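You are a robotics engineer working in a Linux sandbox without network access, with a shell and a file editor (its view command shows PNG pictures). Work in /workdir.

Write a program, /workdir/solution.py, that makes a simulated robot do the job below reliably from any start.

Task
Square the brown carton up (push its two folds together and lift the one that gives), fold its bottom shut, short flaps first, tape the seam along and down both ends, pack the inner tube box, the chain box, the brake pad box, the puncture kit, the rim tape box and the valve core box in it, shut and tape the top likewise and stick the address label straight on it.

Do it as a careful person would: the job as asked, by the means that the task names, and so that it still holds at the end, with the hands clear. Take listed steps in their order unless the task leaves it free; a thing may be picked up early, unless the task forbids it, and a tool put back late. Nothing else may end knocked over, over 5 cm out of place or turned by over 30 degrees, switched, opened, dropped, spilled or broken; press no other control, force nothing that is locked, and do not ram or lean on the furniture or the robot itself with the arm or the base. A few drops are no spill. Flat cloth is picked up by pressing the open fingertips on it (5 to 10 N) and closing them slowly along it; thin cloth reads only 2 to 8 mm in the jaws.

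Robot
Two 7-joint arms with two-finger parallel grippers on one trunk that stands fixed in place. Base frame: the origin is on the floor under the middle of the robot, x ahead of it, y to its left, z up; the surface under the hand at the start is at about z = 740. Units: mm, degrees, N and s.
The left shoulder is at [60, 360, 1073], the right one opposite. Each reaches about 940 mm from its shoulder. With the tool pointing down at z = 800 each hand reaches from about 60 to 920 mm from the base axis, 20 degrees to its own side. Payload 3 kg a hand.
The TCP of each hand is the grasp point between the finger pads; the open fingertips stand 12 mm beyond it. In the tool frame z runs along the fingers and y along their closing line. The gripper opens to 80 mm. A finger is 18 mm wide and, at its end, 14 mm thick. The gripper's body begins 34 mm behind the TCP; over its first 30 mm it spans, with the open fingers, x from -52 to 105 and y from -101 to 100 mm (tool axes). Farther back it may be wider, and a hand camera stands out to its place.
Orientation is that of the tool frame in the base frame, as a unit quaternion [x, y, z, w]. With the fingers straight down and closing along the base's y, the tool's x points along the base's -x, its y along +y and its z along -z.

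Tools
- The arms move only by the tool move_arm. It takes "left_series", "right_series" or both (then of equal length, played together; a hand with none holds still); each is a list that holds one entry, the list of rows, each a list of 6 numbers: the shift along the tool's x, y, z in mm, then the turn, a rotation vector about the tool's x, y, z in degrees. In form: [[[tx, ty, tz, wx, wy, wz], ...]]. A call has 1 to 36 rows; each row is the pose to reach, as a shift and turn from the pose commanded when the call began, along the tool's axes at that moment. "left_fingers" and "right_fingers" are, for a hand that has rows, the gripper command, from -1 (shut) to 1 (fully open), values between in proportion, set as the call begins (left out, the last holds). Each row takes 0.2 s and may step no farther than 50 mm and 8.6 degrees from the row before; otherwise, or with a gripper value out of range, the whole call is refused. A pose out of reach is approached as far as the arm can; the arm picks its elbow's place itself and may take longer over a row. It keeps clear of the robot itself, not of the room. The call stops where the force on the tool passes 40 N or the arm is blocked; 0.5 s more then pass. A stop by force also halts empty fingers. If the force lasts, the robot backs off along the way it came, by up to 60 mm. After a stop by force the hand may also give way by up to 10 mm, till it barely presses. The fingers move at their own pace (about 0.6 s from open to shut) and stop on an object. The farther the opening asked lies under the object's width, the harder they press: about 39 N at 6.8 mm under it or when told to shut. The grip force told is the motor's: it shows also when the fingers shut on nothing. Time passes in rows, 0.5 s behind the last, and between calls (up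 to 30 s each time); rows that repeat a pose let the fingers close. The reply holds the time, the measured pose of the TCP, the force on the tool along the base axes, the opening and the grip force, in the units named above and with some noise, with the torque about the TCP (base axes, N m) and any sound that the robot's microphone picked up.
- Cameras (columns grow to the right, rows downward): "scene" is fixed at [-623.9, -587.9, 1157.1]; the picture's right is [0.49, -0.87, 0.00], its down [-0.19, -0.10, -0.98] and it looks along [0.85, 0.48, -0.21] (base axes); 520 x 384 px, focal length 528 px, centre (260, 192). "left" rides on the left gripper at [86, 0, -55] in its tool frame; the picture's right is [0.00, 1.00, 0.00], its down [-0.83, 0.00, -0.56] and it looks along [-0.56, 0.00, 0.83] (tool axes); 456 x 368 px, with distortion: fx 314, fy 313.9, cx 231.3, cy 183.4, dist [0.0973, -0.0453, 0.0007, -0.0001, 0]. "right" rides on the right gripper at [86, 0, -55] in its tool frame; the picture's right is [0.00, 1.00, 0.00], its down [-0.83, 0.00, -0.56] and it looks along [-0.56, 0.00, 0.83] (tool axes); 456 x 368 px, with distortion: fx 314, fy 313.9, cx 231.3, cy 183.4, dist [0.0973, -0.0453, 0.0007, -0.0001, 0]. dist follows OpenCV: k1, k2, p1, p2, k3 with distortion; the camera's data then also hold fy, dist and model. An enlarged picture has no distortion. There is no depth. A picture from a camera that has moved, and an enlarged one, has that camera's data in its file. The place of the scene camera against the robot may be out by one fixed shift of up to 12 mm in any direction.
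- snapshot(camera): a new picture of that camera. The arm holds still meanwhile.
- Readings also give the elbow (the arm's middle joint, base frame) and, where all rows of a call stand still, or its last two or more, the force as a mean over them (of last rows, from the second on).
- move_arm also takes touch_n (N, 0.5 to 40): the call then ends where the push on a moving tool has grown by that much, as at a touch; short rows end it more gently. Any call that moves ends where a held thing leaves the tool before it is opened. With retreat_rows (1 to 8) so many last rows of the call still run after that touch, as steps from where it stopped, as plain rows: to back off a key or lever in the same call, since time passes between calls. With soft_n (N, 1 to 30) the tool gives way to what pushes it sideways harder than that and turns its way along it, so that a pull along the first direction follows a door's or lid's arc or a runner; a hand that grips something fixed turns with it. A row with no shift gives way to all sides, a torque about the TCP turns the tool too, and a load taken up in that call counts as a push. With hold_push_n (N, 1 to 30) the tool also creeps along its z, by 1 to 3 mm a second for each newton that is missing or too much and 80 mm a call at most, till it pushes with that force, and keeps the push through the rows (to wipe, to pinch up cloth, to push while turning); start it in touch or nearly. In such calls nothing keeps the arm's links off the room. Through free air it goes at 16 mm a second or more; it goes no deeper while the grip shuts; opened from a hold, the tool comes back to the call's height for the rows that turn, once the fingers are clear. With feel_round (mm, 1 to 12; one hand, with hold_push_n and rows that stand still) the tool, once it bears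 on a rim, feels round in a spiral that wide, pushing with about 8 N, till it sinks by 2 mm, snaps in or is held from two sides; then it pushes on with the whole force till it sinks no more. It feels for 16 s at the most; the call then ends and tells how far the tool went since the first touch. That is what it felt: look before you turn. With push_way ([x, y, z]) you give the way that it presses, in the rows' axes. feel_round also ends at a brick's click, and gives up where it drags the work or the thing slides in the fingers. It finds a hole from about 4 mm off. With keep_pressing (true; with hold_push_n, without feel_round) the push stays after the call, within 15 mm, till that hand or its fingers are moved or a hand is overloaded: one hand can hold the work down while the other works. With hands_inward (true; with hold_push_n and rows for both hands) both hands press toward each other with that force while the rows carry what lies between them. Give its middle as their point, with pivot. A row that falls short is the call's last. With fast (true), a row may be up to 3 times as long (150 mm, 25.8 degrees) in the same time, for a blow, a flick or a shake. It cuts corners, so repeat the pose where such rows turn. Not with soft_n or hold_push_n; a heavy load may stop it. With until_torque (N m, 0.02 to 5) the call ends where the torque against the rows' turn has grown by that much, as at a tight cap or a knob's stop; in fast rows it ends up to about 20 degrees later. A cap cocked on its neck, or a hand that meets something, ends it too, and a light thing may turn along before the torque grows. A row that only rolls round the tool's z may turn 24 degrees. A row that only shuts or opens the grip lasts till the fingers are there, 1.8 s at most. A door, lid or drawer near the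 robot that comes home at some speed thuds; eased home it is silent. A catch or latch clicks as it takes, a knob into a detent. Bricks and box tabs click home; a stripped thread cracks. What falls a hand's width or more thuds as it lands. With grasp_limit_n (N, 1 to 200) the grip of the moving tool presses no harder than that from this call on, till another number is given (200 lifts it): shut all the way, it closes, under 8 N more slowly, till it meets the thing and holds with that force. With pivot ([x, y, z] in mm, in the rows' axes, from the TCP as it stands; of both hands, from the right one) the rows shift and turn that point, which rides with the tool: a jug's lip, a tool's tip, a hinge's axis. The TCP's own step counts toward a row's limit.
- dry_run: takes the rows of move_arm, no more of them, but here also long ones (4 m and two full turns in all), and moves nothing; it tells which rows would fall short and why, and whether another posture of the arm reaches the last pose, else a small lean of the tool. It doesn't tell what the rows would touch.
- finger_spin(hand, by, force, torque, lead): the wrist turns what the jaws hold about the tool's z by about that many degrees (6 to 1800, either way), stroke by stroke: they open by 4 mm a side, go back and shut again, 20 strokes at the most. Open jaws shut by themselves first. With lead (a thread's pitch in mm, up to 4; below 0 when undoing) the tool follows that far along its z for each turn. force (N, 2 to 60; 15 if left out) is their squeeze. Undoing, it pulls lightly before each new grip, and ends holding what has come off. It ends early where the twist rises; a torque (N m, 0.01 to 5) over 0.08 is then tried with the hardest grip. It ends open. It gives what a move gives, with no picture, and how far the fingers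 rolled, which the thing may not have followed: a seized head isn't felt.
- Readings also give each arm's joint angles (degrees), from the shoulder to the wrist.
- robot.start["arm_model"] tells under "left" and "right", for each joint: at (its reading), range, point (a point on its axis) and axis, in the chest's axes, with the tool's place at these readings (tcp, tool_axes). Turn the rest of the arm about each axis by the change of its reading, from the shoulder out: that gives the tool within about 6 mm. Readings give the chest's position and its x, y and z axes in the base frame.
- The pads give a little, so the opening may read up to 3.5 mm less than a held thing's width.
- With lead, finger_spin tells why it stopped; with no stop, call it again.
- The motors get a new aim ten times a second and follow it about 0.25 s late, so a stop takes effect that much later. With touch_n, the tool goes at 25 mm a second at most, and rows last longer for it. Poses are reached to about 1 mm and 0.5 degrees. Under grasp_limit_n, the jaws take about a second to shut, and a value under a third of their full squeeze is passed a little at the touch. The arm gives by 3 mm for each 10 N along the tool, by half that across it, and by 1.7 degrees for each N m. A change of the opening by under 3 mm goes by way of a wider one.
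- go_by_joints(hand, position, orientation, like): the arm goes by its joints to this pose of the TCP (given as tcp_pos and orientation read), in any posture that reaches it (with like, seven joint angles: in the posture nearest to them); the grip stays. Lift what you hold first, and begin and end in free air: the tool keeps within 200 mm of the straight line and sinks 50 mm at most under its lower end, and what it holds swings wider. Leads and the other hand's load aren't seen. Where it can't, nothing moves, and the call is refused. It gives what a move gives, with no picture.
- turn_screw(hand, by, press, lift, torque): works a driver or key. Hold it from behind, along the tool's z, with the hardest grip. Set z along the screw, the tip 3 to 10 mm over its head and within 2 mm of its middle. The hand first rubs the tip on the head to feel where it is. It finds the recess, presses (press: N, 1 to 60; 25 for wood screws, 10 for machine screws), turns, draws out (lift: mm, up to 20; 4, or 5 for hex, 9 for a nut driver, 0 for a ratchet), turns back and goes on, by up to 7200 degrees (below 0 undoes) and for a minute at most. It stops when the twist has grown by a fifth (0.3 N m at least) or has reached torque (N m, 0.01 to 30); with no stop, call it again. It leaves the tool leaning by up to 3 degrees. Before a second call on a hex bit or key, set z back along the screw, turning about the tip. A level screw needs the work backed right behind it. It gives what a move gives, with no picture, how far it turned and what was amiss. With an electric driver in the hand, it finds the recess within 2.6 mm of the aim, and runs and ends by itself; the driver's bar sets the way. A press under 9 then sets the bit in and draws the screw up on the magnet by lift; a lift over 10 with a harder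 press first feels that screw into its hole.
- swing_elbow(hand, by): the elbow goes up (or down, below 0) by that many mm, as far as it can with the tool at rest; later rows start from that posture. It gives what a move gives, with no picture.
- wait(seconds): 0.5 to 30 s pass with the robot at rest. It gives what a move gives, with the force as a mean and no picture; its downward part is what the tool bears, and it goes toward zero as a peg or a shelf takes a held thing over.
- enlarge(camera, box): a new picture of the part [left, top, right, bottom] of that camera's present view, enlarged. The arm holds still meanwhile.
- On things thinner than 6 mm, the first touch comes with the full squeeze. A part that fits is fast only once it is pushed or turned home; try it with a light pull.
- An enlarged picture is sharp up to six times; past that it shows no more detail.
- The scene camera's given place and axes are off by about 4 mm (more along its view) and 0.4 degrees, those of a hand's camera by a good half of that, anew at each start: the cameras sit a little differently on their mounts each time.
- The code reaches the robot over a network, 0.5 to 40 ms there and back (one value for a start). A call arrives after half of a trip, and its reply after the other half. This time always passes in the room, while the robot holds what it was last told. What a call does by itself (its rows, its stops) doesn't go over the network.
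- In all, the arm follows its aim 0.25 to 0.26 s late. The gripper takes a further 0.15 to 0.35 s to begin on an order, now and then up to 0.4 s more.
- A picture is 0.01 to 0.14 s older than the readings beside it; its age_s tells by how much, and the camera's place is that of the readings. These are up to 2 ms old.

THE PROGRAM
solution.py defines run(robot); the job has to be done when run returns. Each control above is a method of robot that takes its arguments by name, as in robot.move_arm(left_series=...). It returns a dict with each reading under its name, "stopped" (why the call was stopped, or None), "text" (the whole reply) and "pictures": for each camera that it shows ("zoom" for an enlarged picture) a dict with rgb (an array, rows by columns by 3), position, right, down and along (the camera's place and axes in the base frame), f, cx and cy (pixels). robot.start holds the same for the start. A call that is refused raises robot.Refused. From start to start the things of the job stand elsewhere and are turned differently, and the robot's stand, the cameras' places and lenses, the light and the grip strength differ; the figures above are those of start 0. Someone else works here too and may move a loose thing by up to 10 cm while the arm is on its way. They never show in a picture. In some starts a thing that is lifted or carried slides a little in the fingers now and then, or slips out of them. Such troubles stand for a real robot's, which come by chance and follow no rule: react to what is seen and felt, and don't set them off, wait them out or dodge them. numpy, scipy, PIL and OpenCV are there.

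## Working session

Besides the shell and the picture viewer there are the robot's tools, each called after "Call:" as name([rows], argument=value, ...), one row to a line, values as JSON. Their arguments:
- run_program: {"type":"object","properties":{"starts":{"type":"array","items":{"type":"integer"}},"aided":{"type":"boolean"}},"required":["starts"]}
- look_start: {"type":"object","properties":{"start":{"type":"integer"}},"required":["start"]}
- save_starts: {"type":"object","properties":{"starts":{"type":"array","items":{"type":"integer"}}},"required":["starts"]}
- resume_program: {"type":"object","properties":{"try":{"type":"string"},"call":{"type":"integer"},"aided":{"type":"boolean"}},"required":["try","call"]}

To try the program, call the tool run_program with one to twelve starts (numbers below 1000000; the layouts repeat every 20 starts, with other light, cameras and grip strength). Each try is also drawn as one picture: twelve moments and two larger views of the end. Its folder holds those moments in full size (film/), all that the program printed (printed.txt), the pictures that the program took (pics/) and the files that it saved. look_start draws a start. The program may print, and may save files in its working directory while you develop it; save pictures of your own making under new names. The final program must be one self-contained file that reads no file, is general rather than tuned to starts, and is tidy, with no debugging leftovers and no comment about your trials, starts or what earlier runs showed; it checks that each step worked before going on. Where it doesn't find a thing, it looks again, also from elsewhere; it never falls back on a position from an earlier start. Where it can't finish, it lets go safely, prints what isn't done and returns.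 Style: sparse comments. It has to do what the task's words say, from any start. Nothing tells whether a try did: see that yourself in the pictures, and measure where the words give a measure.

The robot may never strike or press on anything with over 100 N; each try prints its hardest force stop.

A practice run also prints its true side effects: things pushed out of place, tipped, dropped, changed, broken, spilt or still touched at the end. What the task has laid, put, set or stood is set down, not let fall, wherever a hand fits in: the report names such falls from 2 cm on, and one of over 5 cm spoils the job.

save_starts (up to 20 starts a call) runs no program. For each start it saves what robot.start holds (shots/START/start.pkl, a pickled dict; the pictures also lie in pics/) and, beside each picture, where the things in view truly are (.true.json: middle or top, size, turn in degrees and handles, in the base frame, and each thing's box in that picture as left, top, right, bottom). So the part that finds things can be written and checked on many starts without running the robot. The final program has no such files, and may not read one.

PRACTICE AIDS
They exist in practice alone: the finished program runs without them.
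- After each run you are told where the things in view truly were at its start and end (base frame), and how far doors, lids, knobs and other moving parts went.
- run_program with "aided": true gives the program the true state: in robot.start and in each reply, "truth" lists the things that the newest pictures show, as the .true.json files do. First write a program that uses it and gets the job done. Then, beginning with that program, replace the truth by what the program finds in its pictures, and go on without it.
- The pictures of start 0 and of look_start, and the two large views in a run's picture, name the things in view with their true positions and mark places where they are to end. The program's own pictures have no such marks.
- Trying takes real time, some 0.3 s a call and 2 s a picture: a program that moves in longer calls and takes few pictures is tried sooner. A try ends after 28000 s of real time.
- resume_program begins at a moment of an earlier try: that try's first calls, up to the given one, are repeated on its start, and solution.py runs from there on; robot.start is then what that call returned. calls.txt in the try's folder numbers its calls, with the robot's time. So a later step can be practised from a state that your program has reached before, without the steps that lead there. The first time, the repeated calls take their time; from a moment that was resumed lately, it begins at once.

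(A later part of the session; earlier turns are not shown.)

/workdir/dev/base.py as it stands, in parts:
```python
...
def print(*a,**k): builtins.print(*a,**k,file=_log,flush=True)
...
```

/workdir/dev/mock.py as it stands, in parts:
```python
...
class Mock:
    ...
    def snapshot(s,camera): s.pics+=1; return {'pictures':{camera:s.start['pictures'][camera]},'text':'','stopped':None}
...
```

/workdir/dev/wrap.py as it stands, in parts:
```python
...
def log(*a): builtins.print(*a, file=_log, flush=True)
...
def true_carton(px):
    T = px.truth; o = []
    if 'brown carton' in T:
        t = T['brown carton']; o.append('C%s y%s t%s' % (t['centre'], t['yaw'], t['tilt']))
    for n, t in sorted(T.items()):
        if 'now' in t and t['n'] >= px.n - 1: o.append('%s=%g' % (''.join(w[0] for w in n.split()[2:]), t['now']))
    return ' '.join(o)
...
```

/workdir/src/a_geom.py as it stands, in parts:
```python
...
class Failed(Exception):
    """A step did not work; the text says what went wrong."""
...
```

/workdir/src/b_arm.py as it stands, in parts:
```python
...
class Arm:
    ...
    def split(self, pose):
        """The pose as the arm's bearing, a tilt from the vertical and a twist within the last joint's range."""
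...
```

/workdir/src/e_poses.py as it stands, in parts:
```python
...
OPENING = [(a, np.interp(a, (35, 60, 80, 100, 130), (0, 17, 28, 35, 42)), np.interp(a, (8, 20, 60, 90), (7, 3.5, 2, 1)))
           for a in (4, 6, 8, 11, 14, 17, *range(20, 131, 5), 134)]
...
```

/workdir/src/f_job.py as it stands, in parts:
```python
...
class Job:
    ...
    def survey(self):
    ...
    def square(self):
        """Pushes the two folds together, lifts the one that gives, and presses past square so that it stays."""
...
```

```bash
cd /workdir; cat src/c_vision.py; cat dev/b.py; cat dev/s.sh dev/l.sh dev/r.sh; cat tmp/ed.py
```

```text
# ---------------------------------------------------------------- vision

CAMERA_AT = vec(86, 0, -55)
CAMERA_ALONG = unit(vec(-0.5614, 0, 0.8275))
MAT_TINT = vec(-0.12, -0.11)
CARD_TINT = vec(0.31, -0.18)


def camera_pose(target, side, tilt, distance):
    """The hand pose that looks at `target` from the direction `side`, `tilt` off the vertical."""
    along = -Z * cos(tilt) - side * sin(tilt)
    down = Z * -sin(tilt) + side * cos(tilt)
    world = np.column_stack([np.cross(-down, along), -down, along])
    R = world @ np.column_stack([Y, np.cross(CAMERA_ALONG, Y), CAMERA_ALONG]).T
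    return target - along * distance - R @ CAMERA_AT, R


def ramp(v, low, high):
    return np.clip((v - low) / (high - low), 0, 1).astype(np.float32)


def fill(shape, outlines):
    mask = np.zeros(shape, np.uint8)
    for points in outlines:
        points = np.round(np.clip(points, -2e4, 2e4) * 16).astype(np.int32)
        cv2.fillConvexPoly(mask, cv2.convexHull(points), 1, shift=4)
    return mask


def sample(image, uv, border=0.0):
    uv = np.clip(uv, -9999, 9999).astype(np.float32)
    return cv2.remap(image, uv[..., 0], uv[..., 1], cv2.INTER_LINEAR,
                     borderMode=cv2.BORDER_CONSTANT, borderValue=border)


class View:
    """A picture without distortion, with its colours taken relative to the bench mat."""

    def __init__(self, picture, tool, gap, hidden=()):
        self.K = np.array([[picture['f'], 0, picture['cx']],
                           [0, picture.get('fy', picture['f']), picture['cy']], [0, 0, 1]])
        self.eye = vec(*picture['position'])
        self.axes = np.column_stack([picture['right'], picture['down'], picture['along']])
        dist = vec(*picture.get('dist', [0] * 5))
        self.rgb = cv2.undistort(np.ascontiguousarray(picture['rgb']), self.K, dist)
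        self.shape = self.rgb.shape[:2]
        fingers = [apply(tool, block((-14, 13), (s * (gap / 2 - 2), s * (gap / 2 + 24)), (-34, 14)))
                   for s in (1, -1)]
        inside = cv2.undistort(np.full(self.shape, 255, np.uint8), self.K, dist) > 250
        self.valid = (inside & (self.mask(fingers + list(hidden)) == 0)).astype(np.float32)

        log = np.log(cv2.GaussianBlur(self.rgb.astype(np.float32), (0, 0), 0.7) + 6)
        tint = log[..., [0, 2]] - log[..., 1:2]
        light = log.mean(2)
        grey = self.mask([apply(tool, block((-4, 8), (s * (gap / 2 + 4), s * (gap / 2 + 12)), (-25, 6)))
                          for s in (1, -1)])
        mat = np.median(tint[grey > 0], 0) + MAT_TINT
        for radius in (0.09, 0.07, 0.05, 0.05):
            is_mat = (np.linalg.norm(tint - mat, axis=2) < radius) & (self.valid > 0)
            if is_mat.sum() > 2000:
                mat = np.median(tint[is_mat], 0)
        tint[np.median(self.rgb, 2) > 247] = mat - MAT_TINT
        self.red, self.blue = np.moveaxis((tint - mat).astype(np.float32), 2, 0)
        light -= np.median(light[is_mat] if is_mat.any() else light)
        weight = is_mat.astype(np.float32)
        self.light = light - cv2.blur(light * weight, (91, 91)) / (cv2.blur(weight, (91, 91)) + 0.02)

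    def project(self, points):
        q = (points - self.eye) @ self.axes
        return q[..., :2] / np.maximum(q[..., 2:], 5) * self.K.diagonal()[:2] + self.K[:2, 2]

    def mask(self, parts):
        return fill(self.shape, [self.project(p) for p in parts
                                 if ((p - self.eye) @ self.axes[:, 2]).min() > 5])

    def onto(self, points, z):
        """Where the rays through these points meet the level z."""
        d = points - self.eye
        return self.eye + d * (z - self.eye[2]) / np.minimum(d[..., 2:], -1)

    def values(self, image, points):
        """The image's values at those of the points that are in sight."""
        uv = self.project(np.asarray(points, float))[None]
        return sample(image, uv)[sample(self.valid, uv) > 0.99]

    def hues(self):
        r, b = self.red, self.blue
        return {'blue': ramp(b - r, 0.1, 0.25) * ramp(b, 0.1, 0.2),
                'red': ramp(r + b, 0.3, 0.45) * ramp(r - b, 0.15, 0.3),
                'green': ramp(-r, 0.05, 0.12) * ramp(-b, 0.03, 0.08),
                'yellow': ramp(-b - r, 0.1, 0.25) * ramp(r, 0.05, 0.12)}

    def card(self):
        along = (self.red * CARD_TINT[0] + self.blue * CARD_TINT[1]) / (CARD_TINT @ CARD_TINT)
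        across = np.abs(self.red * CARD_TINT[1] - self.blue * CARD_TINT[0]) / np.linalg.norm(CARD_TINT)
        return ramp(along, 0.25, 0.8) * ramp(across / np.maximum(along, 1), 0.22, 0.14)

    def thing(self):
        return np.maximum(ramp(np.hypot(self.red, self.blue), 0.05, 0.13), ramp(self.light, 0.25, 0.4))

    def grey(self):
        return ramp(np.hypot(self.red + MAT_TINT[0], self.blue + MAT_TINT[1]), 0.13, 0.07)

    def white(self):
        return self.grey * ramp(self.light, 0.15, 0.4)


def search(view, score, model, guess, yaws, radius, ring=14, count=1):
    """The best places (contrast, x, y, yaw) for the outline of model((x, y, yaw)) near a guess."""
    parts = model((*guess, yaws[0]))
    z = np.mean([p[:, 2].mean() for p in parts])
    extent = min(np.linalg.norm(view.onto(np.vstack(parts), z)[:, :2] - guess, axis=1).max(), 500)
    step = np.clip(extent / 25, 3.5, 8)
    half = int((extent + 2 * ring) / step)
    n = half + int(radius / step)
    a, b = np.meshgrid(*[np.arange(-n, n + 1) * step] * 2)
    uv = view.project(np.dstack([a + guess[0], b + guess[1], np.full_like(a, z)]))
    plan = sample((score - 0.5) * view.valid, uv)
    kernel = cv2.getStructuringElement(cv2.MORPH_ELLIPSE, (2 * round(ring / step) + 1,) * 2)
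    maps = []
    for yaw in yaws:
        outlines = [(view.onto(p, z)[:, :2] - guess) / step + half for p in model((*guess, yaw))]
        inner = fill((2 * half + 1,) * 2, outlines).astype(np.float32)
        outer = cv2.dilate(inner, kernel) - inner
        maps.append(cv2.matchTemplate(plan, inner / inner.sum() - outer / outer.sum(), cv2.TM_CCORR))
    best, which = np.max(maps, 0), np.argmax(maps, 0)
    found = []
    for _ in range(count):
        i, j = np.unravel_index(best.argmax(), best.shape)
        found.append((best[i, j], guess[0] + (j - n + half) * step, guess[1] + (i - n + half) * step,
                      yaws[which[i, j]]))
        best[max(i - 11, 0):i + 12, max(j - 11, 0):j + 12] = -1
    return found


def outline_points(view, parts):
    """Points on the outline of convex parts, as (corner, next corner, share, pixel, outward normal)."""
    uv = view.project(np.vstack(parts))
    first, second, share, start = [], [], [], 0
    for part in parts:
        hull = start + cv2.convexHull(uv[start:start + len(part)].astype(np.float32), returnPoints=False).ravel()
        for a, b in zip(hull, np.roll(hull, -1)):
            n = int(min(np.linalg.norm(uv[b] - uv[a]) / 4 + 0.3, 150))
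            first += [a] * n
            second += [b] * n
            share += [(k + 0.5) / n for k in range(n)]
        start += len(part)
    first, second, share = np.array(first, int), np.array(second, int), np.array(share)[:, None]
    edge = uv[second] - uv[first]
    normal = edge[:, ::-1] * (1, -1) / np.linalg.norm(edge, axis=1, keepdims=True)
    pixel = uv[first] + share * edge
    covered = view.mask(parts).astype(np.float32)
    keep = np.ones(len(pixel), bool)
    for d in (-3, 2, 5) if len(pixel) else ():
        probe = (pixel + d * normal)[None]
        keep &= (sample(view.valid, probe)[0] > 0.99) & ((d < 0) | (sample(covered, probe)[0] < 0.5))
    return first[keep], second[keep], share[keep], pixel[keep], normal[keep]


def fit(sights, guess, spread, reaches=(14, 10, 7, 5, 4, 3, 3)):
    """Moves the outline of model(p) onto the score's edges, for each (view, score, model) in sights.

    Returns p and the share of the visible outline that lies on an edge.
    The outline may swell evenly, by blur and, from close by, by an error in the camera's place."""
    p, swell = np.array(guess, float), 0
    distance = min(np.linalg.norm(view.eye - model(p)[0].mean(0)) for view, _, model in sights)
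    prior = 1 / np.square([*spread, max(0.7, (300 / distance) ** 2 / 2)])
    nudges = np.diag(np.minimum(spread, 5) / 5)
    for reach in reaches:
        offsets = np.arange(-reach - 2.75, reach + 3, 0.5)
        where = offsets[6:-5] - 0.25
        shapes, J, gaps, strength = {}, [], [], []
        for view, score, model in sights:
            if model not in shapes:
                shapes[model] = model(p), np.array([np.vstack(model(p + e)) for e in nudges])
            parts, nudged = shapes[model]
            first, second, share, pixel, normal = outline_points(view, parts)
            if not len(pixel):
                continue
            line = pixel[:, None] + (offsets[:, None] + swell) * normal[:, None]
            total = np.pad(np.cumsum(sample(score, line), 1), ((0, 0), (1, 0)))
            drop = (2 * total[:, 6:-6] - total[:, :-12] - total[:, 12:]) / 6
            drop *= sample(view.valid, line)[:, 11:] > 0.99
            k = np.argmax(drop * (1 - 0.35 * (where / reach) ** 2), 1)
            gaps.append(where[k])
            strength.append(drop[np.arange(len(k)), k])
            moved = (view.project(nudged) - view.project(np.vstack(parts))) / nudges.diagonal()[:, None, None]
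            J.append(((moved[:, first] * (1 - share) + moved[:, second] * share) * normal).sum(2).T)
        if not J:
            return p, 0.0
        gaps, strength = np.concatenate(gaps), np.concatenate(strength)
        J = np.column_stack([np.vstack(J), np.ones(len(gaps))])
        move, pull = np.zeros(len(prior)), prior * np.append(guess - p, 0.7 - swell)
        for scale in (reach, reach / 2, reach / 3):
            w = 0.2 * ramp(strength, 0.2, 0.5) / (1 + ((gaps - J @ move) / scale) ** 2) ** 2
            move = np.linalg.solve(J.T @ (J * w[:, None]) + np.diag(prior), J.T @ (w * gaps) + pull)
        p, swell = p + move[:-1], swell + move[-1]
    return p, np.sum((np.abs(gaps - J @ move) < 2.5) & (strength > 0.3)) / max(len(gaps), 25)


def find(views, scorer, model, yaws, near=None, radius=330, ring=14, count=1):
    """Candidates (merit, (x, y, yaw)) for a rigid thing, near a place or anywhere in the views."""
    sights = [(view, scorer(view), model) for view in views]
    rough = []
    for view, score, _ in sights:
        guess = view.onto(view.eye + view.axes[:, 2], TABLE)[:2] if near is None else vec(*near[:2])
        rough += [(*hit, view, score) for hit in search(view, score, model, guess, yaws, radius, ring, count)]
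    found = []
    for _, x, y, _, view, score in sorted(rough, key=lambda hit: -hit[0])[:2 * count + 1]:
        contrast, *p = search(view, score, model, vec(x, y), yaws, 30, ring)[0]
        p, share = fit(sights, p, (15, 15, 10), (8, 6, 4, 3, 3))
        found.append((share * min(1, contrast / 0.55), p))
    return sorted(found, key=lambda hit: -hit[0])

"""b.py [final] [last=N] [v=N] [from=TRY:STEP] [x=file]"""
import sys,glob,base64,pickle
o=dict((a.split('=')+[''])[:2] for a in sys.argv[1:])
src=''.join(open(f).read() for f in sorted(glob.glob('/workdir/src/[a-z]_*.py')))
if 'final' not in o:
    res=''
    if 'from' in o:
        t,i=o['from'].split(':'); d=glob.glob('/workdir/runs/%s*'%t); assert len(d)==1,d
        raw=open('%s/ck%02d.pkl'%(d[0],int(i)),'rb').read(); res=base64.b64encode(raw).decode(); print('try',d[0].split('/')[-1],'call',pickle.loads(raw)['n'])
    src+='\nRESUME=%r\nLAST=%s\nVERBOSE=%s\n'%(res,o.get('last',99),o.get('v',1))+open('/workdir/dev/wrap.py').read()
    if 'x' in o: src+=open(o['x']).read()
open('/workdir/solution.py','w').write(src); compile(src,'s','exec')
#!/bin/bash
# s.sh RUNPREFIX : troubles of each start
for d in /workdir/runs/$1_start*; do echo "-- $(basename $d): $(grep '^==' $d/log.txt | tail -1)"; grep -E "PRINT|FAILED|DONE|DRY|SOUND|None|TEXT|  G " $d/log.txt | grep -v snap | sed 's/  */ /g' | cut -c1-${2:-230} | head -${3:-24}; done
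#!/bin/bash
# l.sh RUN FROM TO : log between steps, short
sed -n "/^== $2 /,/^== ${3:-99} /p" /workdir/runs/$1/log.txt | grep -v "^  choose" | sed 's/  */ /g; s/\[ /[/g; s/np.float64//g' | cut -c1-${4:-190}
#!/bin/bash
# r.sh RUN [width] : roller steps in short
grep -E '^  R |PRINT|tape_contrast|  G ' /workdir/runs/$1/log.txt | awk '{ if ($1=="R") {printf "%s %s %s %s%s%s|", $3,$4,$5,$6,($7 ~ /^g-?0\.[0-2]$/?"":" "$7),($8?" "$8:"")} else print "\n"$0}' | sed 's/ n[0-9]* F/ /g; s/ t0 / /g; s/ t56 / /g' | grep -v '^$' | cut -c1-${2:-1700}
def _p(f): return f if f.startswith('/') else '/workdir/src/'+f
def sub(f,a,b):
    f=_p(f); s=open(f).read(); assert s.count(a)==1,(f,a,s.count(a)); open(f,'w').write(s.replace(a,b))
def cut(f,a,b,new):
    f=_p(f); s=open(f).read(); assert s.count(a)==1,(f,a,s.count(a)); i=s.index(a); j=s.index(b,i+1) if b else len(s); open(f,'w').write(s[:i]+new+s[j:])
F,E,D,C,B,A=['/workdir/src/'+n for n in ('f_job.py','e_poses.py','d_things.py','c_vision.py','b_arm.py','a_geom.py')]
```

```bash
cd /workdir; cat dev/wrap.py; dev/l.sh 076_start82 1 2 230 | head -70; ls runs/076_start82 | head -60
```

```text
# ================= dev wrapper
import sys, pickle, base64, time, builtins, traceback
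np.set_printoptions(precision=1, suppress=True, linewidth=200)
_log = open('log.txt', 'w')
def print(*a): builtins.print(*a); log('PRINT', *a)
def log(*a): builtins.print(*a, file=_log, flush=True)
class Proxy:
    def __init__(s, r, n=0, start=None):
        s.r, s.n, s.Refused, s.truth, s.t = r, n, r.Refused, {}, 0
        s.start = {**(start or {}), **r.start}
    def __getattr__(s, name):
        def call(**k):
            rep = getattr(s.r, name)(**k); s.n += 1; s.t = rep.get('time_s', s.t)
            if name in ('snapshot', 'enlarge'):
                for t in rep.get('truth') or []: s.truth[t['name']] = t; t['n'] = s.n
            elif name != 'dry_run' and (VERBOSE or rep.get('stopped')):
                log('    %d %s %.0fs' % (s.n, name[:4], s.t), *['%s %s F%s g%.0f%s %s' % (h[0], np.round(rep[h + '_tcp_pos']).astype(int), vec(*rep[h + '_ft_force']), rep[h + '_finger_gap'], ' T%s' % np.round(100 * vec(*rep[h + '_torque']) @ Rotation.from_quat(rep[h + '_orientation']).as_matrix()).astype(int) if h == 'right' and 18 < rep[h + '_finger_gap'] < 25 else '', np.round(rep[h + '_joint angles']).astype(int).tolist() if VERBOSE > 1 or rep.get('stopped') or name != 'move_arm' or len(k.get(h + '_series', [[]])[0]) > 9 else '') for h in HANDS if VERBOSE > 1 or rep.get('stopped') or h + '_series' in k or k.get('hand') == h], str(rep.get('stopped') or '')[:150])
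            if name == 'dry_run' and 'every row' not in rep['text']: log('    %d DRY' % s.n, rep['text'][:260])
            if name == 'move_arm' and not rep.get('stopped'):
                t = [l for l in rep['text'].split('\n') if 'short' in l or 'reach' in l]
                if t: log('    %d TEXT' % s.n, ' '.join(t)[:300])
            snd = [l for l in rep.get('text', '').split('\n') if 'sound' in l.lower() or 'heard' in l.lower()]
            if snd and set(snd[0][7:].split(', ')) != {'rip'}: log('    %d SOUND' % s.n, snd)
            return rep
        return call
def true_carton(px):
    T = px.truth; o = []
    if 'brown carton' in T:
        t = T['brown carton']; o.append('C%s y%s t%s' % (t['centre'], t['yaw'], t['tilt']))
    for n, t in sorted(T.items()):
        if 'now' in t and t['n'] >= px.n - 1: o.append('%s=%g' % (''.join(w[0] for w in n.split()[2:]), t['now']))
    return ' '.join(o)
def shot(px, tag, views, parts):
    ims = []
    for v in views:
        im = v.rgb.copy()
        if parts is not None:
            for p in outline_points(v, parts)[3]: cv2.circle(im, (int(round(p[0])), int(round(p[1]))), 1, (255, 0, 255), -1)
        ims.append(im)
    cv2.imwrite('v%03d_%s.png' % (px.n, tag), np.hstack(ims)[:, :, ::-1])
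    pickle.dump([(v.picture, v.tool, v.gap_, v.hidden) for v in views], open('v%03d_%s.pkl' % (px.n, tag), 'wb'))
_vi = View.__init__
def _vi2(s, picture, tool, gap, hidden=()):
    _vi(s, picture, tool, gap, hidden); s.picture, s.tool, s.gap_, s.hidden = picture, tool, gap, hidden
View.__init__ = _vi2
def terr(px, name, xy, yaw, per=180):
    t = px.truth.get(name)
    return '' if not t else 'err %s %.1f' % (np.array(xy) - t['centre'][:2], wrap(yaw - t['yaw'], per))
def hook(px):
    g = globals()
    def wrapf(name, model, extra):
        f = g[name]
        def w(views, *a, **k):
            t0 = time.process_time(); p = f(views, *a, **k)
            log('  %d %s' % (px.n, name), a[0] if a and isinstance(a[0], str) else '', None if p is None else vec(*p), '' if p is None and name != 'find_carton' else extra(p, *a), '%.1fs' % (time.process_time() - t0))
            if len(views) < 4 or p is None or name == 'find_flat': shot(px, name[5:], views, None if p is None else model(p, *a))
            return p
        g[name] = w
    def flat_err(p, *a):
        t = px.truth.get('brown carton'); return terr(px, 'brown carton', p[:2], p[2] - 90, 360)
    def carton_err(p, *a):
        t = px.truth.get('brown carton')
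        if not t or p is None: return true_carton(px)
        d = (vec(*t['centre'][:2], 0) - vec(*p[:2], 0)) @ rot(Z, p[2])
        return 'err [%.1f %.1f] %.1f | ' % (d[0] - 0 * sin(p[3]), abs(d[1]) - 76.75, wrap(p[2] - t['yaw'], 180)) + true_carton(px)
    wrapf('find_flat', lambda p, *a: flat_model(p), flat_err)
    wrapf('find_tube', lambda p, *a: tube_model(p), lambda p, *a: flat_err(p) + ' ' + true_carton(px))
    wrapf('find_carton', lambda p, rim, *a: carton_model(rim)(p), carton_err)
    wrapf('find_gun', lambda p, *a: gun_model(p), lambda p, *a: terr(px, 'red tape gun', apply(gun_pose(p), (-140, 48, 0))[:2], p[2]))
    wrapf('find_label', lambda p, near=None, z=LABEL_Z: rigid(LABEL, z=z)(p), lambda p, *a: terr(px, 'address label', p[:2], p[2] - 90))
    wrapf('find_box', lambda p, n, *a: box_model(p[3:])(p), lambda p, n, *a: terr(px, n, p[:2], p[2], 90 if 'rim' in n else 180))
    plan = Job.best_place
    def plan2(s, *a, **k):
        t0 = time.process_time(); r = plan(s, *a, **k); log('  plan', place_of(r), 'cost %.1f' % LASTC[0], '%.1fs' % (time.process_time() - t0)); return r
    Job.best_place = plan2
    ft = g['fit']
    def fit2(sights, guess, spread, *a):
        r = ft(sights, guess, spread, *a)
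        if sys._getframe(1).f_code.co_name == 'square': log('  hover', r[0] - guess, 'share %.2f' % r[1]); shot(px, 'hover', [s[0] for s in sights], flat_model(r[0]))
        return r
    g['fit'] = fit2
    tc = g['tape_contrast']
    def tc2(vs, c, rim):
        r = tc(vs, c, rim); log('  %d tape_contrast %.2f' % (px.n, r)); shot(px, 'ends', vs, None); pickle.dump((c, rim), open('v%03d_endspose.pkl' % px.n, 'wb')); return r
    g['tape_contrast'] = tc2
    rg = Roller.go
    def rg2(s, *a, **k):
        rg(s, *a, **k); log('  R %d' % px.n, '%.0f,%.0f t%d n%.0f F%.1f,%.1f g%.1f' % (*s.at, s.tilt, s.normal, *s.push, s.pried), 'SNAP' * s.bot.heard('snap') + '~' * s.bot.heard('rip'))
    Roller.go = rg2
    dr = Job.droop
    def dr2(s):
        r = dr(s); t = px.truth.get('red tape gun'); log('  G droop %.1f' % r, t and t['tilt'], 'grip', s.bot.reply['right_grasp_force'], s.handle); return r
    Job.droop = dr2
    ch = g['choose']
    def ch2(*a):
        r = ch(*a); LASTC[0] = r[0]
        if not isinstance(r[1], tuple) or isinstance(r[1][0], (int, float)): log('  choose', r)
        return r
    g['choose'] = ch2
LASTC = [0]
def run(robot):
    ck = pickle.loads(base64.b64decode(RESUME)) if RESUME else None
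    px = Proxy(robot, ck['n'] if ck else 0, ck and ck['start']); hook(px)
    job = Job(px); first = 0
    if ck:
        job.__dict__.update(ck['job']); job.bot.__dict__.update(ck['bot']); first = ck['i']
        if job.gun is not None and len(job.gun) == 3: job.gun = vec(*job.gun, 0, 0)
    try:
        if 'experiment' in globals(): return experiment(job, px)
        for i, (name, step) in enumerate(job.steps()):
            if i < first: continue
            if i > LAST: break
            pickle.dump({'n': px.n, 'i': i, 'start': {k: px.start[k] for k in ('arm_model', 'chest position')},
                         'job': {k: v for k, v in job.__dict__.items() if k != 'bot'},
                         'bot': {k: getattr(job.bot, k) for k in ('aim', 'above')}}, open('ck%02d.pkl' % i, 'wb'))
            log('== %d %s (call %d, %.0fs)' % (i, name, px.n, px.t))
            if hasattr(job, 'attempt'): job.attempt(name, step)
            else: step()
        log('DONE', px.n, px.t)
    except Exception as e:
        log('FAILED', repr(e), [(f.name, f.lineno) for f in traceback.extract_tb(e.__traceback__)][1:])
        for h in HANDS: log('   ', h, job.bot.pose(h)[0], 'aim', job.bot.aim[h][0], np.round(job.bot.reply[h + '_joint angles']))
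    for cam in ('scene', 'left', 'right'):
        cv2.imwrite('end_%s.png' % cam, px.snapshot(camera=cam)['pictures'][cam]['rgb'][:, :, ::-1])
    log('end', true_carton(px))
== 1 square the carton (call 10, 9s)
 11 move 20s l [415 192 1038] F[1. 0.2 -0.7] g80 [24, -25, 1, 150, 2, 55, -67] r [417 -137 1034] F[-0.8 -0.1 0.2] g80 [31, -20, 1, 146, 2, 53, -60] 
 13 find_flat [424.3 104.1 -0. ] err [1.3 4.1] -0.0 0.3s
 plan [399.3 4.1 -0. ] cost 8.3 1.0s
 14 move 27s l [400 211 883] F[-0.5 0.3 0. ] g40 [23, -8, 1, 162, 1, 26, -67] r [399 -107 891] F[0.2 -0.4 -0.4] g80 [27, -3, 10, 155, 20, 24, 20] 
 15 move 28s l [399 212 815] F[-0.4 0.1 0.7] g40 r [398 -109 830] F[-0.1 0.5 0.4] g80 
 hover [1.6 -2.3 0.1] share 0.66
 18 move 30s l [401 230 763] F[0.8 -0.7 0.4] g40 r [397 -126 778] F[0.1 -0.3 -0.1] g80 
 19 move 31s l [401 231 757] F[1.1 -0.2 -0.1] g40 r [397 -127 769] F[-0.6 -0.3 -0.2] g80 
 20 move 34s l [400 222 756] F[-0.2 16.7 2.5] g40 r [398 -118 768] F[0.4 -16.5 -0.4] g80 
 21 move 42s l [383 120 879] F[0.2 0.4 0.8] g40 [32, -4, 6, 159, 45, 19, -94] r [382 -115 918] F[-0.4 0.3 0.5] g80 [22, -10, 7, 159, 84, 39, -44] 
 21 SOUND ['heard: thud']
 22 move 44s l [376 75 893] F[0.2 0.1 0.1] g40 [34, -2, 3, 155, 94, 34, -139] r [373 -85 936] F[1.2 0.3 -0.5] g80 [24, -10, 7, 158, 91, 43, -47] 
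 23 move 48s l [374 130 776] F[0.6 0.2 0.1] g40 [31, 18, -5, 152, 107, 43, -166] r [374 -63 919] F[-0.3 0.5 -0.1] g80 [23, -7, 21, 155, 38, 24, 10] 
 24 move 51s l [376 142 767] F[0.2 -0.3 0.8] g40 r [374 -91 925] F[-0.3 0.2 1.3] g80 
 25 move 52s l [377 143 868] F[0.8 -0.7 0.3] g40 r [373 -150 967] F[1. 0. -0.6] g80 
 26 move 55s l [398 168 1115] F[0.1 0. -0.2] g80 [12, -32, 14, 142, 10, 68, -69] r [400 -159 1115] F[0.1 -0.2 0.5] g80 [27, -30, 3, 142, 3, 67, -62] 
 28 find_tube None 0.6s
 29 move 58s l [482 180 1153] F[0.6 0.7 -0.2] g80 r [319 -173 1152] F[0.3 -0.7 0.3] g80 
 31 find_tube None 0.6s
 32 move 61s l [330 188 1152] F[0.5 -0.5 0.8] g80 r [465 -177 1156] F[-0.3 -0.1 0.6] g80 
 34 find_tube None 0.7s
PRINT square the carton: the squared carton is not to be seen
 35 move 62s r [466 -177 1176] F[0.1 0. 0.6] g80 
 36 move 63s l [330 189 1174] F[0.2 0.3 -1.2] g80 
 37 move 64s l [399 167 1113] F[0.1 0.5 0.7] g80 r [398 -162 1116] F[0.4 0.1 0.5] g80 
 39 find_tube None 0.6s
 40 move 67s l [485 183 1157] F[-0.7 0. -1.1] g80 r [319 -174 1156] F[0.7 -0.2 0.5] g80 
 42 find_tube None 0.6s
 43 move 70s l [331 186 1152] F[0.4 0.1 -0.3] g80 r [465 -179 1154] F[-0.5 -0.7 0.8] g80 
 45 find_tube None 0.6s
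 46 move 72s l [398 167 1113] F[1.3 0. -0.3] g80 r [395 -159 1114] F[-0.6 -0.4 -0.6] g80 
 48 find_tube None 0.6s
 49 move 74s l [423 195 1034] F[-0.2 -0.6 0.5] g80 r [424 -136 1038] F[-1.5 0.3 0.4] g80 
 51 find_flat [414.2 85.2 -1.7] err [1.2 3.2] 0.3 0.3s
 plan [411.2 -14.7 -1.7] cost 4.9 1.1s
 52 move 80s l [410 192 945] F[-0.1 -0.6 -0.4] g40 [10, -16, 17, 157, 7, 39, -71] r [400 -124 949] F[0.1 -0.5 0.6] g80 [22, -14, 12, 155, 18, 34, 21] 
 53 move 82s l [409 189 820] F[0.3 -0.7 0.7] g40 r [401 -124 829] F[-0.5 -0.3 0. ] g80 
 hover [3.2 -3.6 1.6] share 0.67
 56 move 84s l [409 212 766] F[-0.4 -0.1 -0.4] g40 r [399 -143 773] F[0.1 0.4 0.4] g80 
 57 move 86s l [409 212 758] F[0.4 0.2 0.6] g40 r [398 -144 765] F[-0.4 -0.1 -0.4] g80 
 58 move 88s l [410 203 758] F[0.6 17.1 3. ] g40 r [399 -136 765] F[-0.5 -16.4 0.8] g80 
 59 move 96s l [407 102 879] F[-0.6 1.5 -0.5] g40 [10, 1, 28, 154, 42, 20, -93] r [400 -134 916] F[-0.2 -1.8 -1.4] g80 [14, -8, 11, 158, 82, 40, -44] 
 60 move 98s l [407 58 894] F[-0.3 7.4 -1.2] g40 [8, 3, 28, 149, 89, 34, -137] r [401 -104 931] F[0.1 -6.7 -1.1] g80 [16, -8, 11, 156, 89, 44, -47] 
 61 move 102s l [407 110 779] F[-0.4 0.5 -0.5] g40 [3, 23, 23, 145, 99, 33, -164] r [401 -80 915] F[0.5 -0.1 0.1] g80 [17, -5, 23, 153, 38, 24, 8] 
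 62 move 105s l [407 122 768] F[-0.5 0. 0.3] g40 r [401 -108 922] F[-0.7 -1.1 -0.2] g80 
 63 move 106s l [406 122 868] F[-0.2 0.1 -0.2] g40 r [399 -167 963] F[-0.4 0.2 -1.2] g80 
 64 move 109s l [411 151 1113] F[0. -0.1 0. ] g80 [-9, -33, 34, 139, 20, 70, -77] r [410 -178 1115] F[-0.6 0.1 0.6] g80 [22, -30, 4, 142, 4, 67, -66] 
 65 go_b 111s l [411 150 1114] F[-0.1 -0.5 0.6] g80 [30, -27, 0, 140, 2, 66, -60] 
 67 find_tube [412.1 -21.2 -2.2 -8.5] err [3.1 3.8] 0.8 C[409.0, -25.0, 742.0] y-93.0 t0 bbf=0 btf=0 bw=98.1 lbf=0.4 ltf=0.1 lw=81.9 rbf=0 rtf=0 rw=81.9 0.7s
== 2 stand it bottom up (call 67, 111s)
calls.txt
ck00.pkl
ck01.pkl
ck02.pkl
ck03.pkl
ck04.pkl
ck05.pkl
ck06.pkl
ck07.pkl
ck08.pkl
ck09.pkl
ck10.pkl
ck11.pkl
ck12.pkl
ck13.pkl
ck14.pkl
ck15.pkl
ck16.pkl
end_left.png
end_right.png
end_scene.png
film.png
log.txt
printed.txt
solution.py
v010_flat.pkl
v010_flat.png
v013_flat.pkl
v013_flat.png
v017_hover.pkl
v017_hover.png
v028_tube.pkl
v028_tube.png
v031_tube.pkl
v031_tube.png
v034_tube.pkl
v034_tube.png
v039_tube.pkl
v039_tube.png
v042_tube.pkl
v042_tube.png
v045_tube.pkl
v045_tube.png
v048_tube.pkl
v048_tube.png
v051_flat.pkl
v051_flat.png
v055_hover.pkl
v055_hover.png
v067_tube.pkl
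v067_tube.png
v083_carton.pkl
v083_carton.png
v090_carton.pkl
v090_carton.png
v100_carton.pkl
v100_carton.png
v108_carton.pkl
v108_carton.png
v112_gun.pkl
```

```bash
cd /workdir; cat > tmp/sq.py <<'E'
import glob,re
for d in sorted(glob.glob('runs/0[4-9]*_start*')):
    try: L=open(d+'/log.txt').read().split('\n')
    except: continue
    for i,l in enumerate(L):
        if l.strip().startswith('hover'):
            blk=L[i:i+7]
            if any('PRINT' in b for b in blk[:3]): continue
            th=any('thud' in b for b in blk)
            ff=[x for x in L[:i] if 'find_flat' in x][-1]
            pl=[x for x in L[:i] if x.strip().startswith('plan')][-1]
            s=lambda t:re.sub(r'\s+',' ',t).replace('[ ','[')
            print(d[5:], 'THUD' if th else '    ', s(ff.split('find_flat')[1])[:-5], '|',s(pl)[6:].split('cost')[0], s(l)[6:].split('share')[0], re.sub(r' g\d+','',s(blk[3]).split('s ',1)[1]))
E
python3 tmp/sq.py | tail -75
```

```text
Traceback (most recent call last):
  File "/workdir/tmp/sq.py", line 11, in <module>
    pl=[x for x in L[:i] if x.strip().startswith('plan')][-1]
       ~~~~~~~~~~~~~~~~~~~~~~~~~~~~~~~~~~~~~~~~~~~~~~~~~~^^^^
IndexError: list index out of range
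```

View /workdir/runs/076_start82/v017_hover.png

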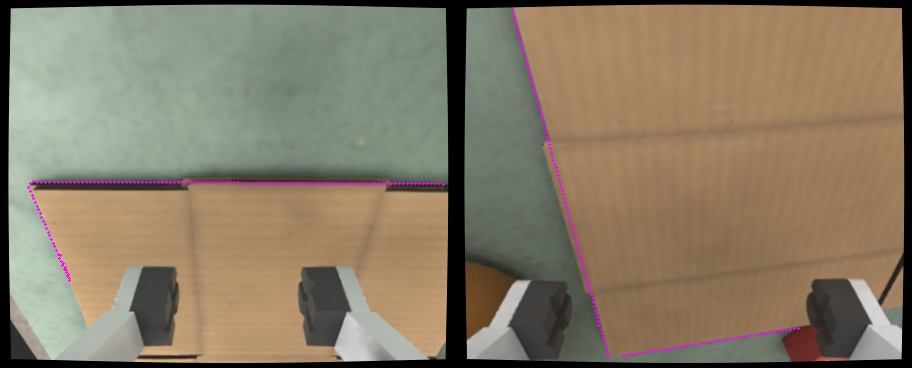

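```bash
cd /workdir; sed -i "s/pl=\[x for x in L\[:i\] if x.strip().startswith('plan')\]\[-1\]/pl=(['  plan ']+[x for x in L[:i] if x.strip().startswith('plan')])[-1]/" tmp/sq.py; python3 tmp/sq.py | tail -80
```

```text
058_start1       [498.7 -10.9 16.1] err [-2.3 -0.9] 0.1 |   [1.8 1.6 -0.5]  l [507 112 753] F[-4.4 11.4 2.7] r [572 -251 764] F[4.8 -10.2 3.6] 
058_start2       [423.7 103.3 0.5] err [0.7 3.3] 0.5 |   [0.4 -1.3 -1. ]  l [393 220 754] F[-1. 14.6 1.7] r [396 -119 766] F[0.4 -13.4 0. ] 
058_start5       [617.5 47.2 -94.6] err [-1.5 1.2] 0.4 |   [1.6 1.7 -0.1]  l [731 0 756] F[15.1 0.5 -1. ] r [392 23 766] F[-14.7 -0.4 -0.3] 
058_start8       [570.7 200.6 0.7] err [-2.3 0.6] 0.7 |   [-1.6 -0.4 -0.3]  l [538 318 754] F[0. 14.2 -0.4] r [542 -21 765] F[-0.7 -15.6 -0.5] 
059_start0       [388.6 147. 8.6] err [-0.4 -0. ] 0.6 |   [-2.3 0.1 -0.3]  l [356 256 760] F[0. 1.7 16.1] r [403 -70 768] F[1.8 -5.6 0.1] 
059_start0       [390.5 135.2 8.9] err [-0.5 -0.8] -0.1 |   [-2.1 1.9 0.4]  l [355 249 756] F[-4.2 18.2 3.4] r [374 -119 762] F[2.9 -16.2 2.5] 
059_start3       [476.6 194.6 3. ] err [-0.4 -3.4] -0.0 |   [-0. 2.1 -2.3]  l [489 314 755] F[-1.7 16.3 0.6] r [469 -54 761] F[2.2 -16.3 1.6] 
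059_start4       [402.5 205. 7.7] err [-1.5 1. ] -0.3 |   [4.1 1.9 0. ]  l [370 320 755] F[-2.1 18.9 2.6] r [414 -18 768] F[3. -19.7 0.7] 
059_start6       [523.1 49. -0.1] err [0.1 -1. ] -0.1 |   [0.9 1.6 -0.5]  l [494 167 756] F[-1.1 16.4 5.7] r [495 -172 768] F[-1.5 -14.5 -0.4] 
061_start0       [388.6 146.5 8.7] err [-0.4 -0.5] 0.7 |   [-2.3 0.7 -0.4]  l [355 254 760] F[-0.7 -2. 18.3] r [402 -70 768] F[0.1 -4.5 1.5] 
061_start0       [387.4 151.2 8.7] err [-0.6 -0.8] 0.7 |   [-1.4 0.5 -0.4]  l [326 263 754] F[-2. 15.7 -0.6] r [379 -73 766] F[1.5 -17. -0.4] 
061_start3       [476.2 195. 3.2] err [-0.8 -3. ] 0.2 |   [-0.2 1.6 -2.7]  l [487 315 754] F[-1.5 11.9 1.2] r [469 -54 761] F[1.9 -11.2 2.4] 
061_start7       [522.9 50.5 0.2] err [-0.1 0.5] 0.2 |   [-1.5 -0.5 -0.5]  l [494 169 754] F[-0.8 14.3 2.4] r [494 -171 767] F[0.9 -14.8 0.5] 
061_start9       [544.7 40.8 2.2] err [-3.3 1.8] 1.2 |   [0.5 1.4 -0.9]  l [498 157 755] F[-1.2 12.6 2.1] r [512 -182 768] F[0. -12.7 0.1] 
064_start10       [518.4 89.8 3.2] err [1.4 -2.2] 0.2 |   [-3.1 2. -1.8]  l [491 208 754] F[-1.9 19.5 2.8] r [513 -132 767] F[0.6 -20. 1.4] 
064_start11       [532.1 88.6 5.6] err [0.1 -3.4] 0.6 |   [1.5 1.3 -0.3]  l [515 204 753] F[-1.6 12.7 1.4] r [548 -134 768] F[1.8 -13.5 0. ] 
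064_start3       [476.3 194.8 3.1] err [-0.7 -3.2] 0.1 |   [-0. 1.5 -2.6]  l [489 313 755] F[-0.7 16.5 0. ] r [471 -54 761] F[1.9 -16.5 2.6] 
064_start7       [523. 50.6 0.2] err [-0. 0.6] 0.2 |   [-1.9 -0.1 -0.6]  l [493 170 755] F[-0.2 10.6 2.2] r [493 -170 767] F[-0.5 -10.1 -0.3] 
067_start21       [499.6 -7.4 16.8] err [-1.4 2.6] 0.8 |   [-0.2 -0.4 0.1]  l [505 117 755] F[-6.4 13.7 5. ] r [574 -245 765] F[4. -12.2 1.8] 
067_start24       [404.7 207.1 7.5] err [0.7 3.1] -0.5 |   [-1.3 -0.2 -0.1]  l [374 321 755] F[-3.4 22. 1.9] r [417 -16 768] F[2.4 -20.6 3.9] 
067_start25       [619.3 48.2 -94.6] |   [-0.3 2.2 0.3]  l [735 1 756] F[12.2 -0.2 0.4] r [396 24 766] F[-13.1 0.7 0.3] 
067_start26       [524.4 50.6 -0. ] err [1.4 0.6] -0.0 |   [1. -2.1 -1.3]  l [507 169 754] F[-0.7 17. 3.4] r [528 -176 767] F[0.5 -16.3 1.1] 
067_start28       [573. 200.8 0.7] err [0. 0.8] 0.7 |   [-2.3 -2.2 0.4]  l [544 318 755] F[-1.4 15. 1.2] r [548 -22 768] F[0.7 -15.3 0.4] 
067_start32       [387.1 33.4 15.5] err [-1.9 -1.6] 1.5 |   [4.3 0.1 0.2]  l [312 140 755] F[0.9 -0.4 -0.2] [33, 18, 0, 162, -34, 0, -8] r [451 -212 763] F[1.3 -0.4 2.1] [29, 22, -5, 147, 37, 15, 34] stopped in row 4 (right hand): the force on the tool passed its limit at 40 N (the readings are from after the stop); the commanded pose is now the me
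067_start32       [387.7 33.7 15.3] err [-1.3 -1.3] 1.3 |   [4.2 0.1 0.2]  l [316 136 754] F[-2.5 14. 0.8] r [452 -208 765] F[3.2 -14.7 2.6] 
067_start33       [526.2 166.3 20.4] err [1.2 -0.7] 0.4 |   [-1.7 -0.8 0.3]  l [512 287 755] F[-2. 7.5 0.5] r [633 -31 768] F[2.5 -7.7 -1.5] 
067_start34       [422.5 -17.2 12.8] err [-1.5 1.8] -0.2 |   [0.9 1.9 -0.2]  l [378 94 755] F[-3. 16.7 5.5] r [454 -237 767] F[2.9 -16.1 0.8] 
070_start40       [369. 123.4 -3.4] err [1. -1.6] 0.6 | [463. 17.8 -3.4]   [-3.2 -1. -1.3]  l [336 242 755] F[1.5 14.1 2.1] r [316 -96 767] F[-1. -13.2 4.2] 
070_start42       [423.7 99. 0.4] err [0.7 -1. ] 0.4 | [424. 49. 0.4]   [-1. 1.6 -0.5]  l [396 217 755] F[0.2 22. 2.5] r [401 -122 767] F[0.8 -19.5 2.3] 
070_start44       [387.7 213.3 7.4] err [0.7 -2.7] 0.4 | [456.7 71. 7.4]   [-1.2 1.6 -1.6]  l [361 329 755] F[-1.2 15.1 2.3] r [403 -9 768] F[1.9 -14.7 3.7] 
070_start45       [583.2 68. -77.7] err [3.2 0. ] 0.3 | [531.3 -45.7 -14.7]   [-6.2 0.2 1.8]  l [696 104 755] F[15.5 4.4 -0.4] r [364 32 766] F[-15.7 -2. -0.6] 
070_start48       [574.3 202.2 0.1] err [1.3 2.2] 0.1 | [549.5 127.1 0.1]   [2.7 -1.8 0.1]  l [548 321 753] F[-0.1 13. -0.2] r [550 -20 768] F[1.4 -12.7 0.3] 
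070_start52       [413.3 49. -3. ] err [2.3 -0. ] -0.0 | [455.4 -103.4 -3. ]   [0.4 -1.3 -0.2]  l [392 169 755] F[1.7 23.3 4.2] r [375 -171 769] F[-0.5 -22.7 0.7] 
070_start53       [525.8 165.5 20.2] err [0.8 -1.5] 0.2 | [551.7 95.2 -6.8]   [-0.1 -0.7 -0.2]  l [522 288 754] F[-4. 11. 2.4] r [643 -30 768] F[4.9 -11.2 -0.2] 
070_start54       [421. -5.2 0.6] err [-1. 0.8] -0.4 | [447.3 -129.9 0.6]   [1.7 1. -0.3]  l [395 115 756] F[0.1 13.4 2.5] r [399 -225 768] F[0.7 -13.6 1.3] 
073_start41       [504.9 13.5 -1.4] err [-1.1 -1.5] 0.6 | [502. -111.4 -1.4]   [-0.3 -0.2 0.1]  l [497 132 754] F[-0.8 14.5 0. ] r [488 -208 768] F[0.8 -13.4 -0.3] 
073_start43       [429.4 182.3 -3.8] err [1.4 -2.7] 0.2 | [471.1 54.3 -3.8]   [-1.2 -1.2 -0.7]  l [430 299 756] F[0.2 15.3 2. ] r [408 -41 768] F[0.4 -14.5 2. ] 
073_start46       [512.8 40.3 -6. ] err [-0.2 2.3] -0.0 | [499.7 -84. 3. ]   [-7.6 -2.2 1.5]  l [514 160 755] F[0.4 14.1 2.7] r [480 -179 768] F[-0.5 -14.4 1.2] 
073_start50       [499.6 105.4 3.2] err [0.6 2.4] 0.2 | [530.2 6.9 3.2]   [0.6 -0.3 -0. ]  l [483 220 755] F[-1.6 12.4 1.1] r [467 -141 764] F[0.9 -12.9 0.4] 
073_start52       [413.9 48.6 -3. ] err [1.9 -0.4] 0.0 | [456. -103.8 -3. ]   [0.5 -0.9 -0.1]  l [394 169 755] F[0.2 20.8 4. ] r [376 -171 768] F[-0.7 -20.5 0.4] 
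073_start53       [525.5 165.1 20.3] err [0.5 -1.9] 0.3 | [551.5 94.8 -6.7]   [-0.5 -0.3 -0.3]  l [522 289 754] F[-4.6 12.5 3.4] r [642 -30 768] F[5.6 -12.1 0.4] 
073_start54       [421.7 -6.6 2.9] err [-1.3 0.4] -0.1 | [478.1 -128.9 2.9]   [1.9 1.4 -0.6]  l [376 109 755] F[0. 15.8 3.3] r [396 -230 767] F[-0.3 -15.8 0.6] 
073_start55       [442. 39.6 0.3] err [1. -2.4] 0.3 | [442.4 -60.4 0.3]   [-3.6 -0.7 -0.4]  l [418 158 756] F[-1.3 17.2 3.3] r [416 -182 767] F[0.2 -17.2 2.3] 
074_start56       [614.1 43.4 -2.3] err [-0.9 2.4] -0.3 | [609.1 -81.5 -2.3]   [1.4 -0. -0.9]  l [608 162 755] F[0.1 10.7 2. ] r [596 -178 767] F[-0.2 -11.5 0.3] 
074_start57       [491.2 115. -3.5] err [-2.8 1. ] 0.5 | [486.6 40.2 -3.5]   [5.7 -0.8 0.1]  l [491 234 753] F[-0.3 14.9 0.4] r [470 -105 767] F[-0.3 -15. 1.6] 
074_start58       [577.8 203.9 4.6] err [-0.2 -1.1] -0.4 | [558.9 127.1 4.6]   [-0. 1.6 -0.5]  l [543 320 755] F[-1.7 15.2 1. ] r [571 -19 768] F[1.9 -14.8 1.8] 
074_start59       [458.3 -9.3 21.5] err [-2.7 -0.3] 0.5 | [481. -134.7 3.5]   [-3. -2. -0.1]  l [453 110 753] F[-1.7 3.4 1.3] r [575 -197 772] F[1.3 -1.8 2. ] 
074_start59       [460.5 -15.9 21.7] err [-2.5 -0.9] -0.3 | [465. -94.9 -5.3]   [-2.7 -1.4 0. ]  l [454 108 754] F[-5.1 12.5 4. ] r [580 -207 768] F[5. -11. -0.3] 
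074_start60       [367.5 128.1 -2.3] err [0.5 3.1] 0.7 | [462.3 -0.9 -2.3]   [-2. 0.2 -0.7]  l [331 247 754] F[3.2 16.1 1.1] r [344 -100 766] F[-1.8 -15.6 2.4] 
074_start62       [426.1 100.2 -0.1] err [3.1 0.2] -0.1 | [401. 25.3 -0.1]   [0.3 -0.5 -0.9]  l [399 218 755] F[-0.9 17.1 -0.3] r [400 -122 768] F[0.5 -17.6 1. ] 
074_start65       [580.4 69.5 -76.7] err [1.4 0.5] 0.3 | [530.4 -45. -13.7]   [-1.6 2. 0.4]  l [695 107 759] F[16.6 2.8 -0.9] r [364 30 766] F[-16.6 -3.6 -0.3] 
076_start61       [496.6 13.8 4.3] err [-0.4 -1.2] 0.3 | [505.9 -110.8 4.3]   [-1.2 0.6 -0.3]  l [462 130 755] F[-1.7 14.7 2.7] r [489 -209 767] F[1.9 -14.1 0.2] 
076_start63       [444. 176.2 -3.4] err [-2. 2.2] -0.4 | [461.7 49.9 -3.4]   [2.7 -0.9 0.7]  l [427 297 754] F[0.3 9.9 0.3] r [405 -42 768] F[0.1 -8.8 2.4] 
076_start66       [527.9 39.9 -5.4] err [-3.1 2.9] 0.6 | [516.2 -84.5 3.6]   [1.3 2.6 -0.4]  l [514 161 754] F[1.4 17.2 3. ] r [482 -178 767] F[-1.3 -15.8 1.3] 
076_start67       [525.7 48.4 0.2] err [2.7 -1.6] 0.2 | [501. -51.7 0.2]   [-2.4 0. -0.5]  l [486 166 754] F[1.3 15.6 2.6] r [487 -173 767] F[0.1 -15.2 1.5] 
076_start68       [574.4 199.4 -0.5] err [1.4 -0.6] -0.5 | [573.7 124.4 -0.5]   [-0.2 2.9 0.3]  l [551 318 754] F[1. 14.1 0.3] r [548 -22 764] F[-0.7 -14.5 0.2] 
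076_start69 THUD  [529.4 51.6 1.5] err [-0.6 1.6] 0.5 | [557. -47.7 1.5]   [0.8 -2.6 0.2]  l [517 172 756] F[-1.7 13.1 4. ] r [526 -168 769] F[0.1 -12.9 -0.1] 
076_start69       [548.1 33.1 -10.1] err [1.1 0.1] -0.1 | [530.6 -65.3 -1.1]   [2.5 -1.8 2. ]  l [545 155 755] F[2. 13.6 3.3] r [486 -180 769] F[-0.9 -12.9 1.3] 
076_start71       [533.7 91.6 5. ] err [1.7 -0.4] -1.0 | [542.5 -8. 5. ]   [1.6 -1. -0.1]  l [514 208 753] F[-0.4 14.4 0.9] r [545 -130 768] F[1.5 -13.9 3.3] 
076_start82 THUD  [424.3 104.1 -0. ] err [1.3 4.1] -0.0 | [399.3 4.1 -0. ]   [1.6 -2.3 0.1]  l [400 222 756] F[-0.2 16.7 2.5] r [398 -118 768] F[0.4 -16.5 -0.4] 
076_start82       [414.2 85.2 -1.7] err [1.2 3.2] 0.3 | [411.2 -14.7 -1.7]   [3.2 -3.6 1.6]  l [410 203 758] F[0.6 17.1 3. ] r [399 -136 765] F[-0.5 -16.4 0.8] 
076_start84       [403.6 203.1 7.7] err [-0.4 -0.9] -0.3 | [445.2 82.6 7.7]   [0.3 0.5 1.4]  l [363 315 754] F[-3.1 16.6 1.7] r [409 -22 768] F[3. -16.9 1.2] 
076_start85       [579.4 70.2 -77. ] err [0.4 1.2] 0.0 | [528.9 -44.2 -14. ]   [-1.9 1.2 0. ]  l [692 108 758] F[13.7 3.2 -0.3] r [361 29 766] F[-14.9 -3.7 -0.1] 
```

```bash
cd /workdir; cat > tmp/xsq.py <<'E'

def experiment(job, px):
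    job.survey()
    mv = job.bot.move
    def move(*a, **k):
        if isinstance(k.get('left'), list) and len(k['left']) == len(OPENING):
            for i in range(0, len(OPENING), 3):
                mv(left=k['left'][i:i+3], right=k['right'][i:i+3], step=10)
                ims = [px.snapshot(camera=c)['pictures'][c]['rgb'] for c in ('left', 'right')]
                cv2.imwrite('o%02d.png' % i, np.hstack(ims)[:, :, ::-1])
                log('OPEN', OPENING[min(i+2, len(OPENING)-1)], true_carton(px))
            raise Failed('end')
        return mv(*a, **k)
    job.bot.move = move
    job.square()
E
python3 dev/b.py x=tmp/xsq.py v=2
```

```text
(no output)
```

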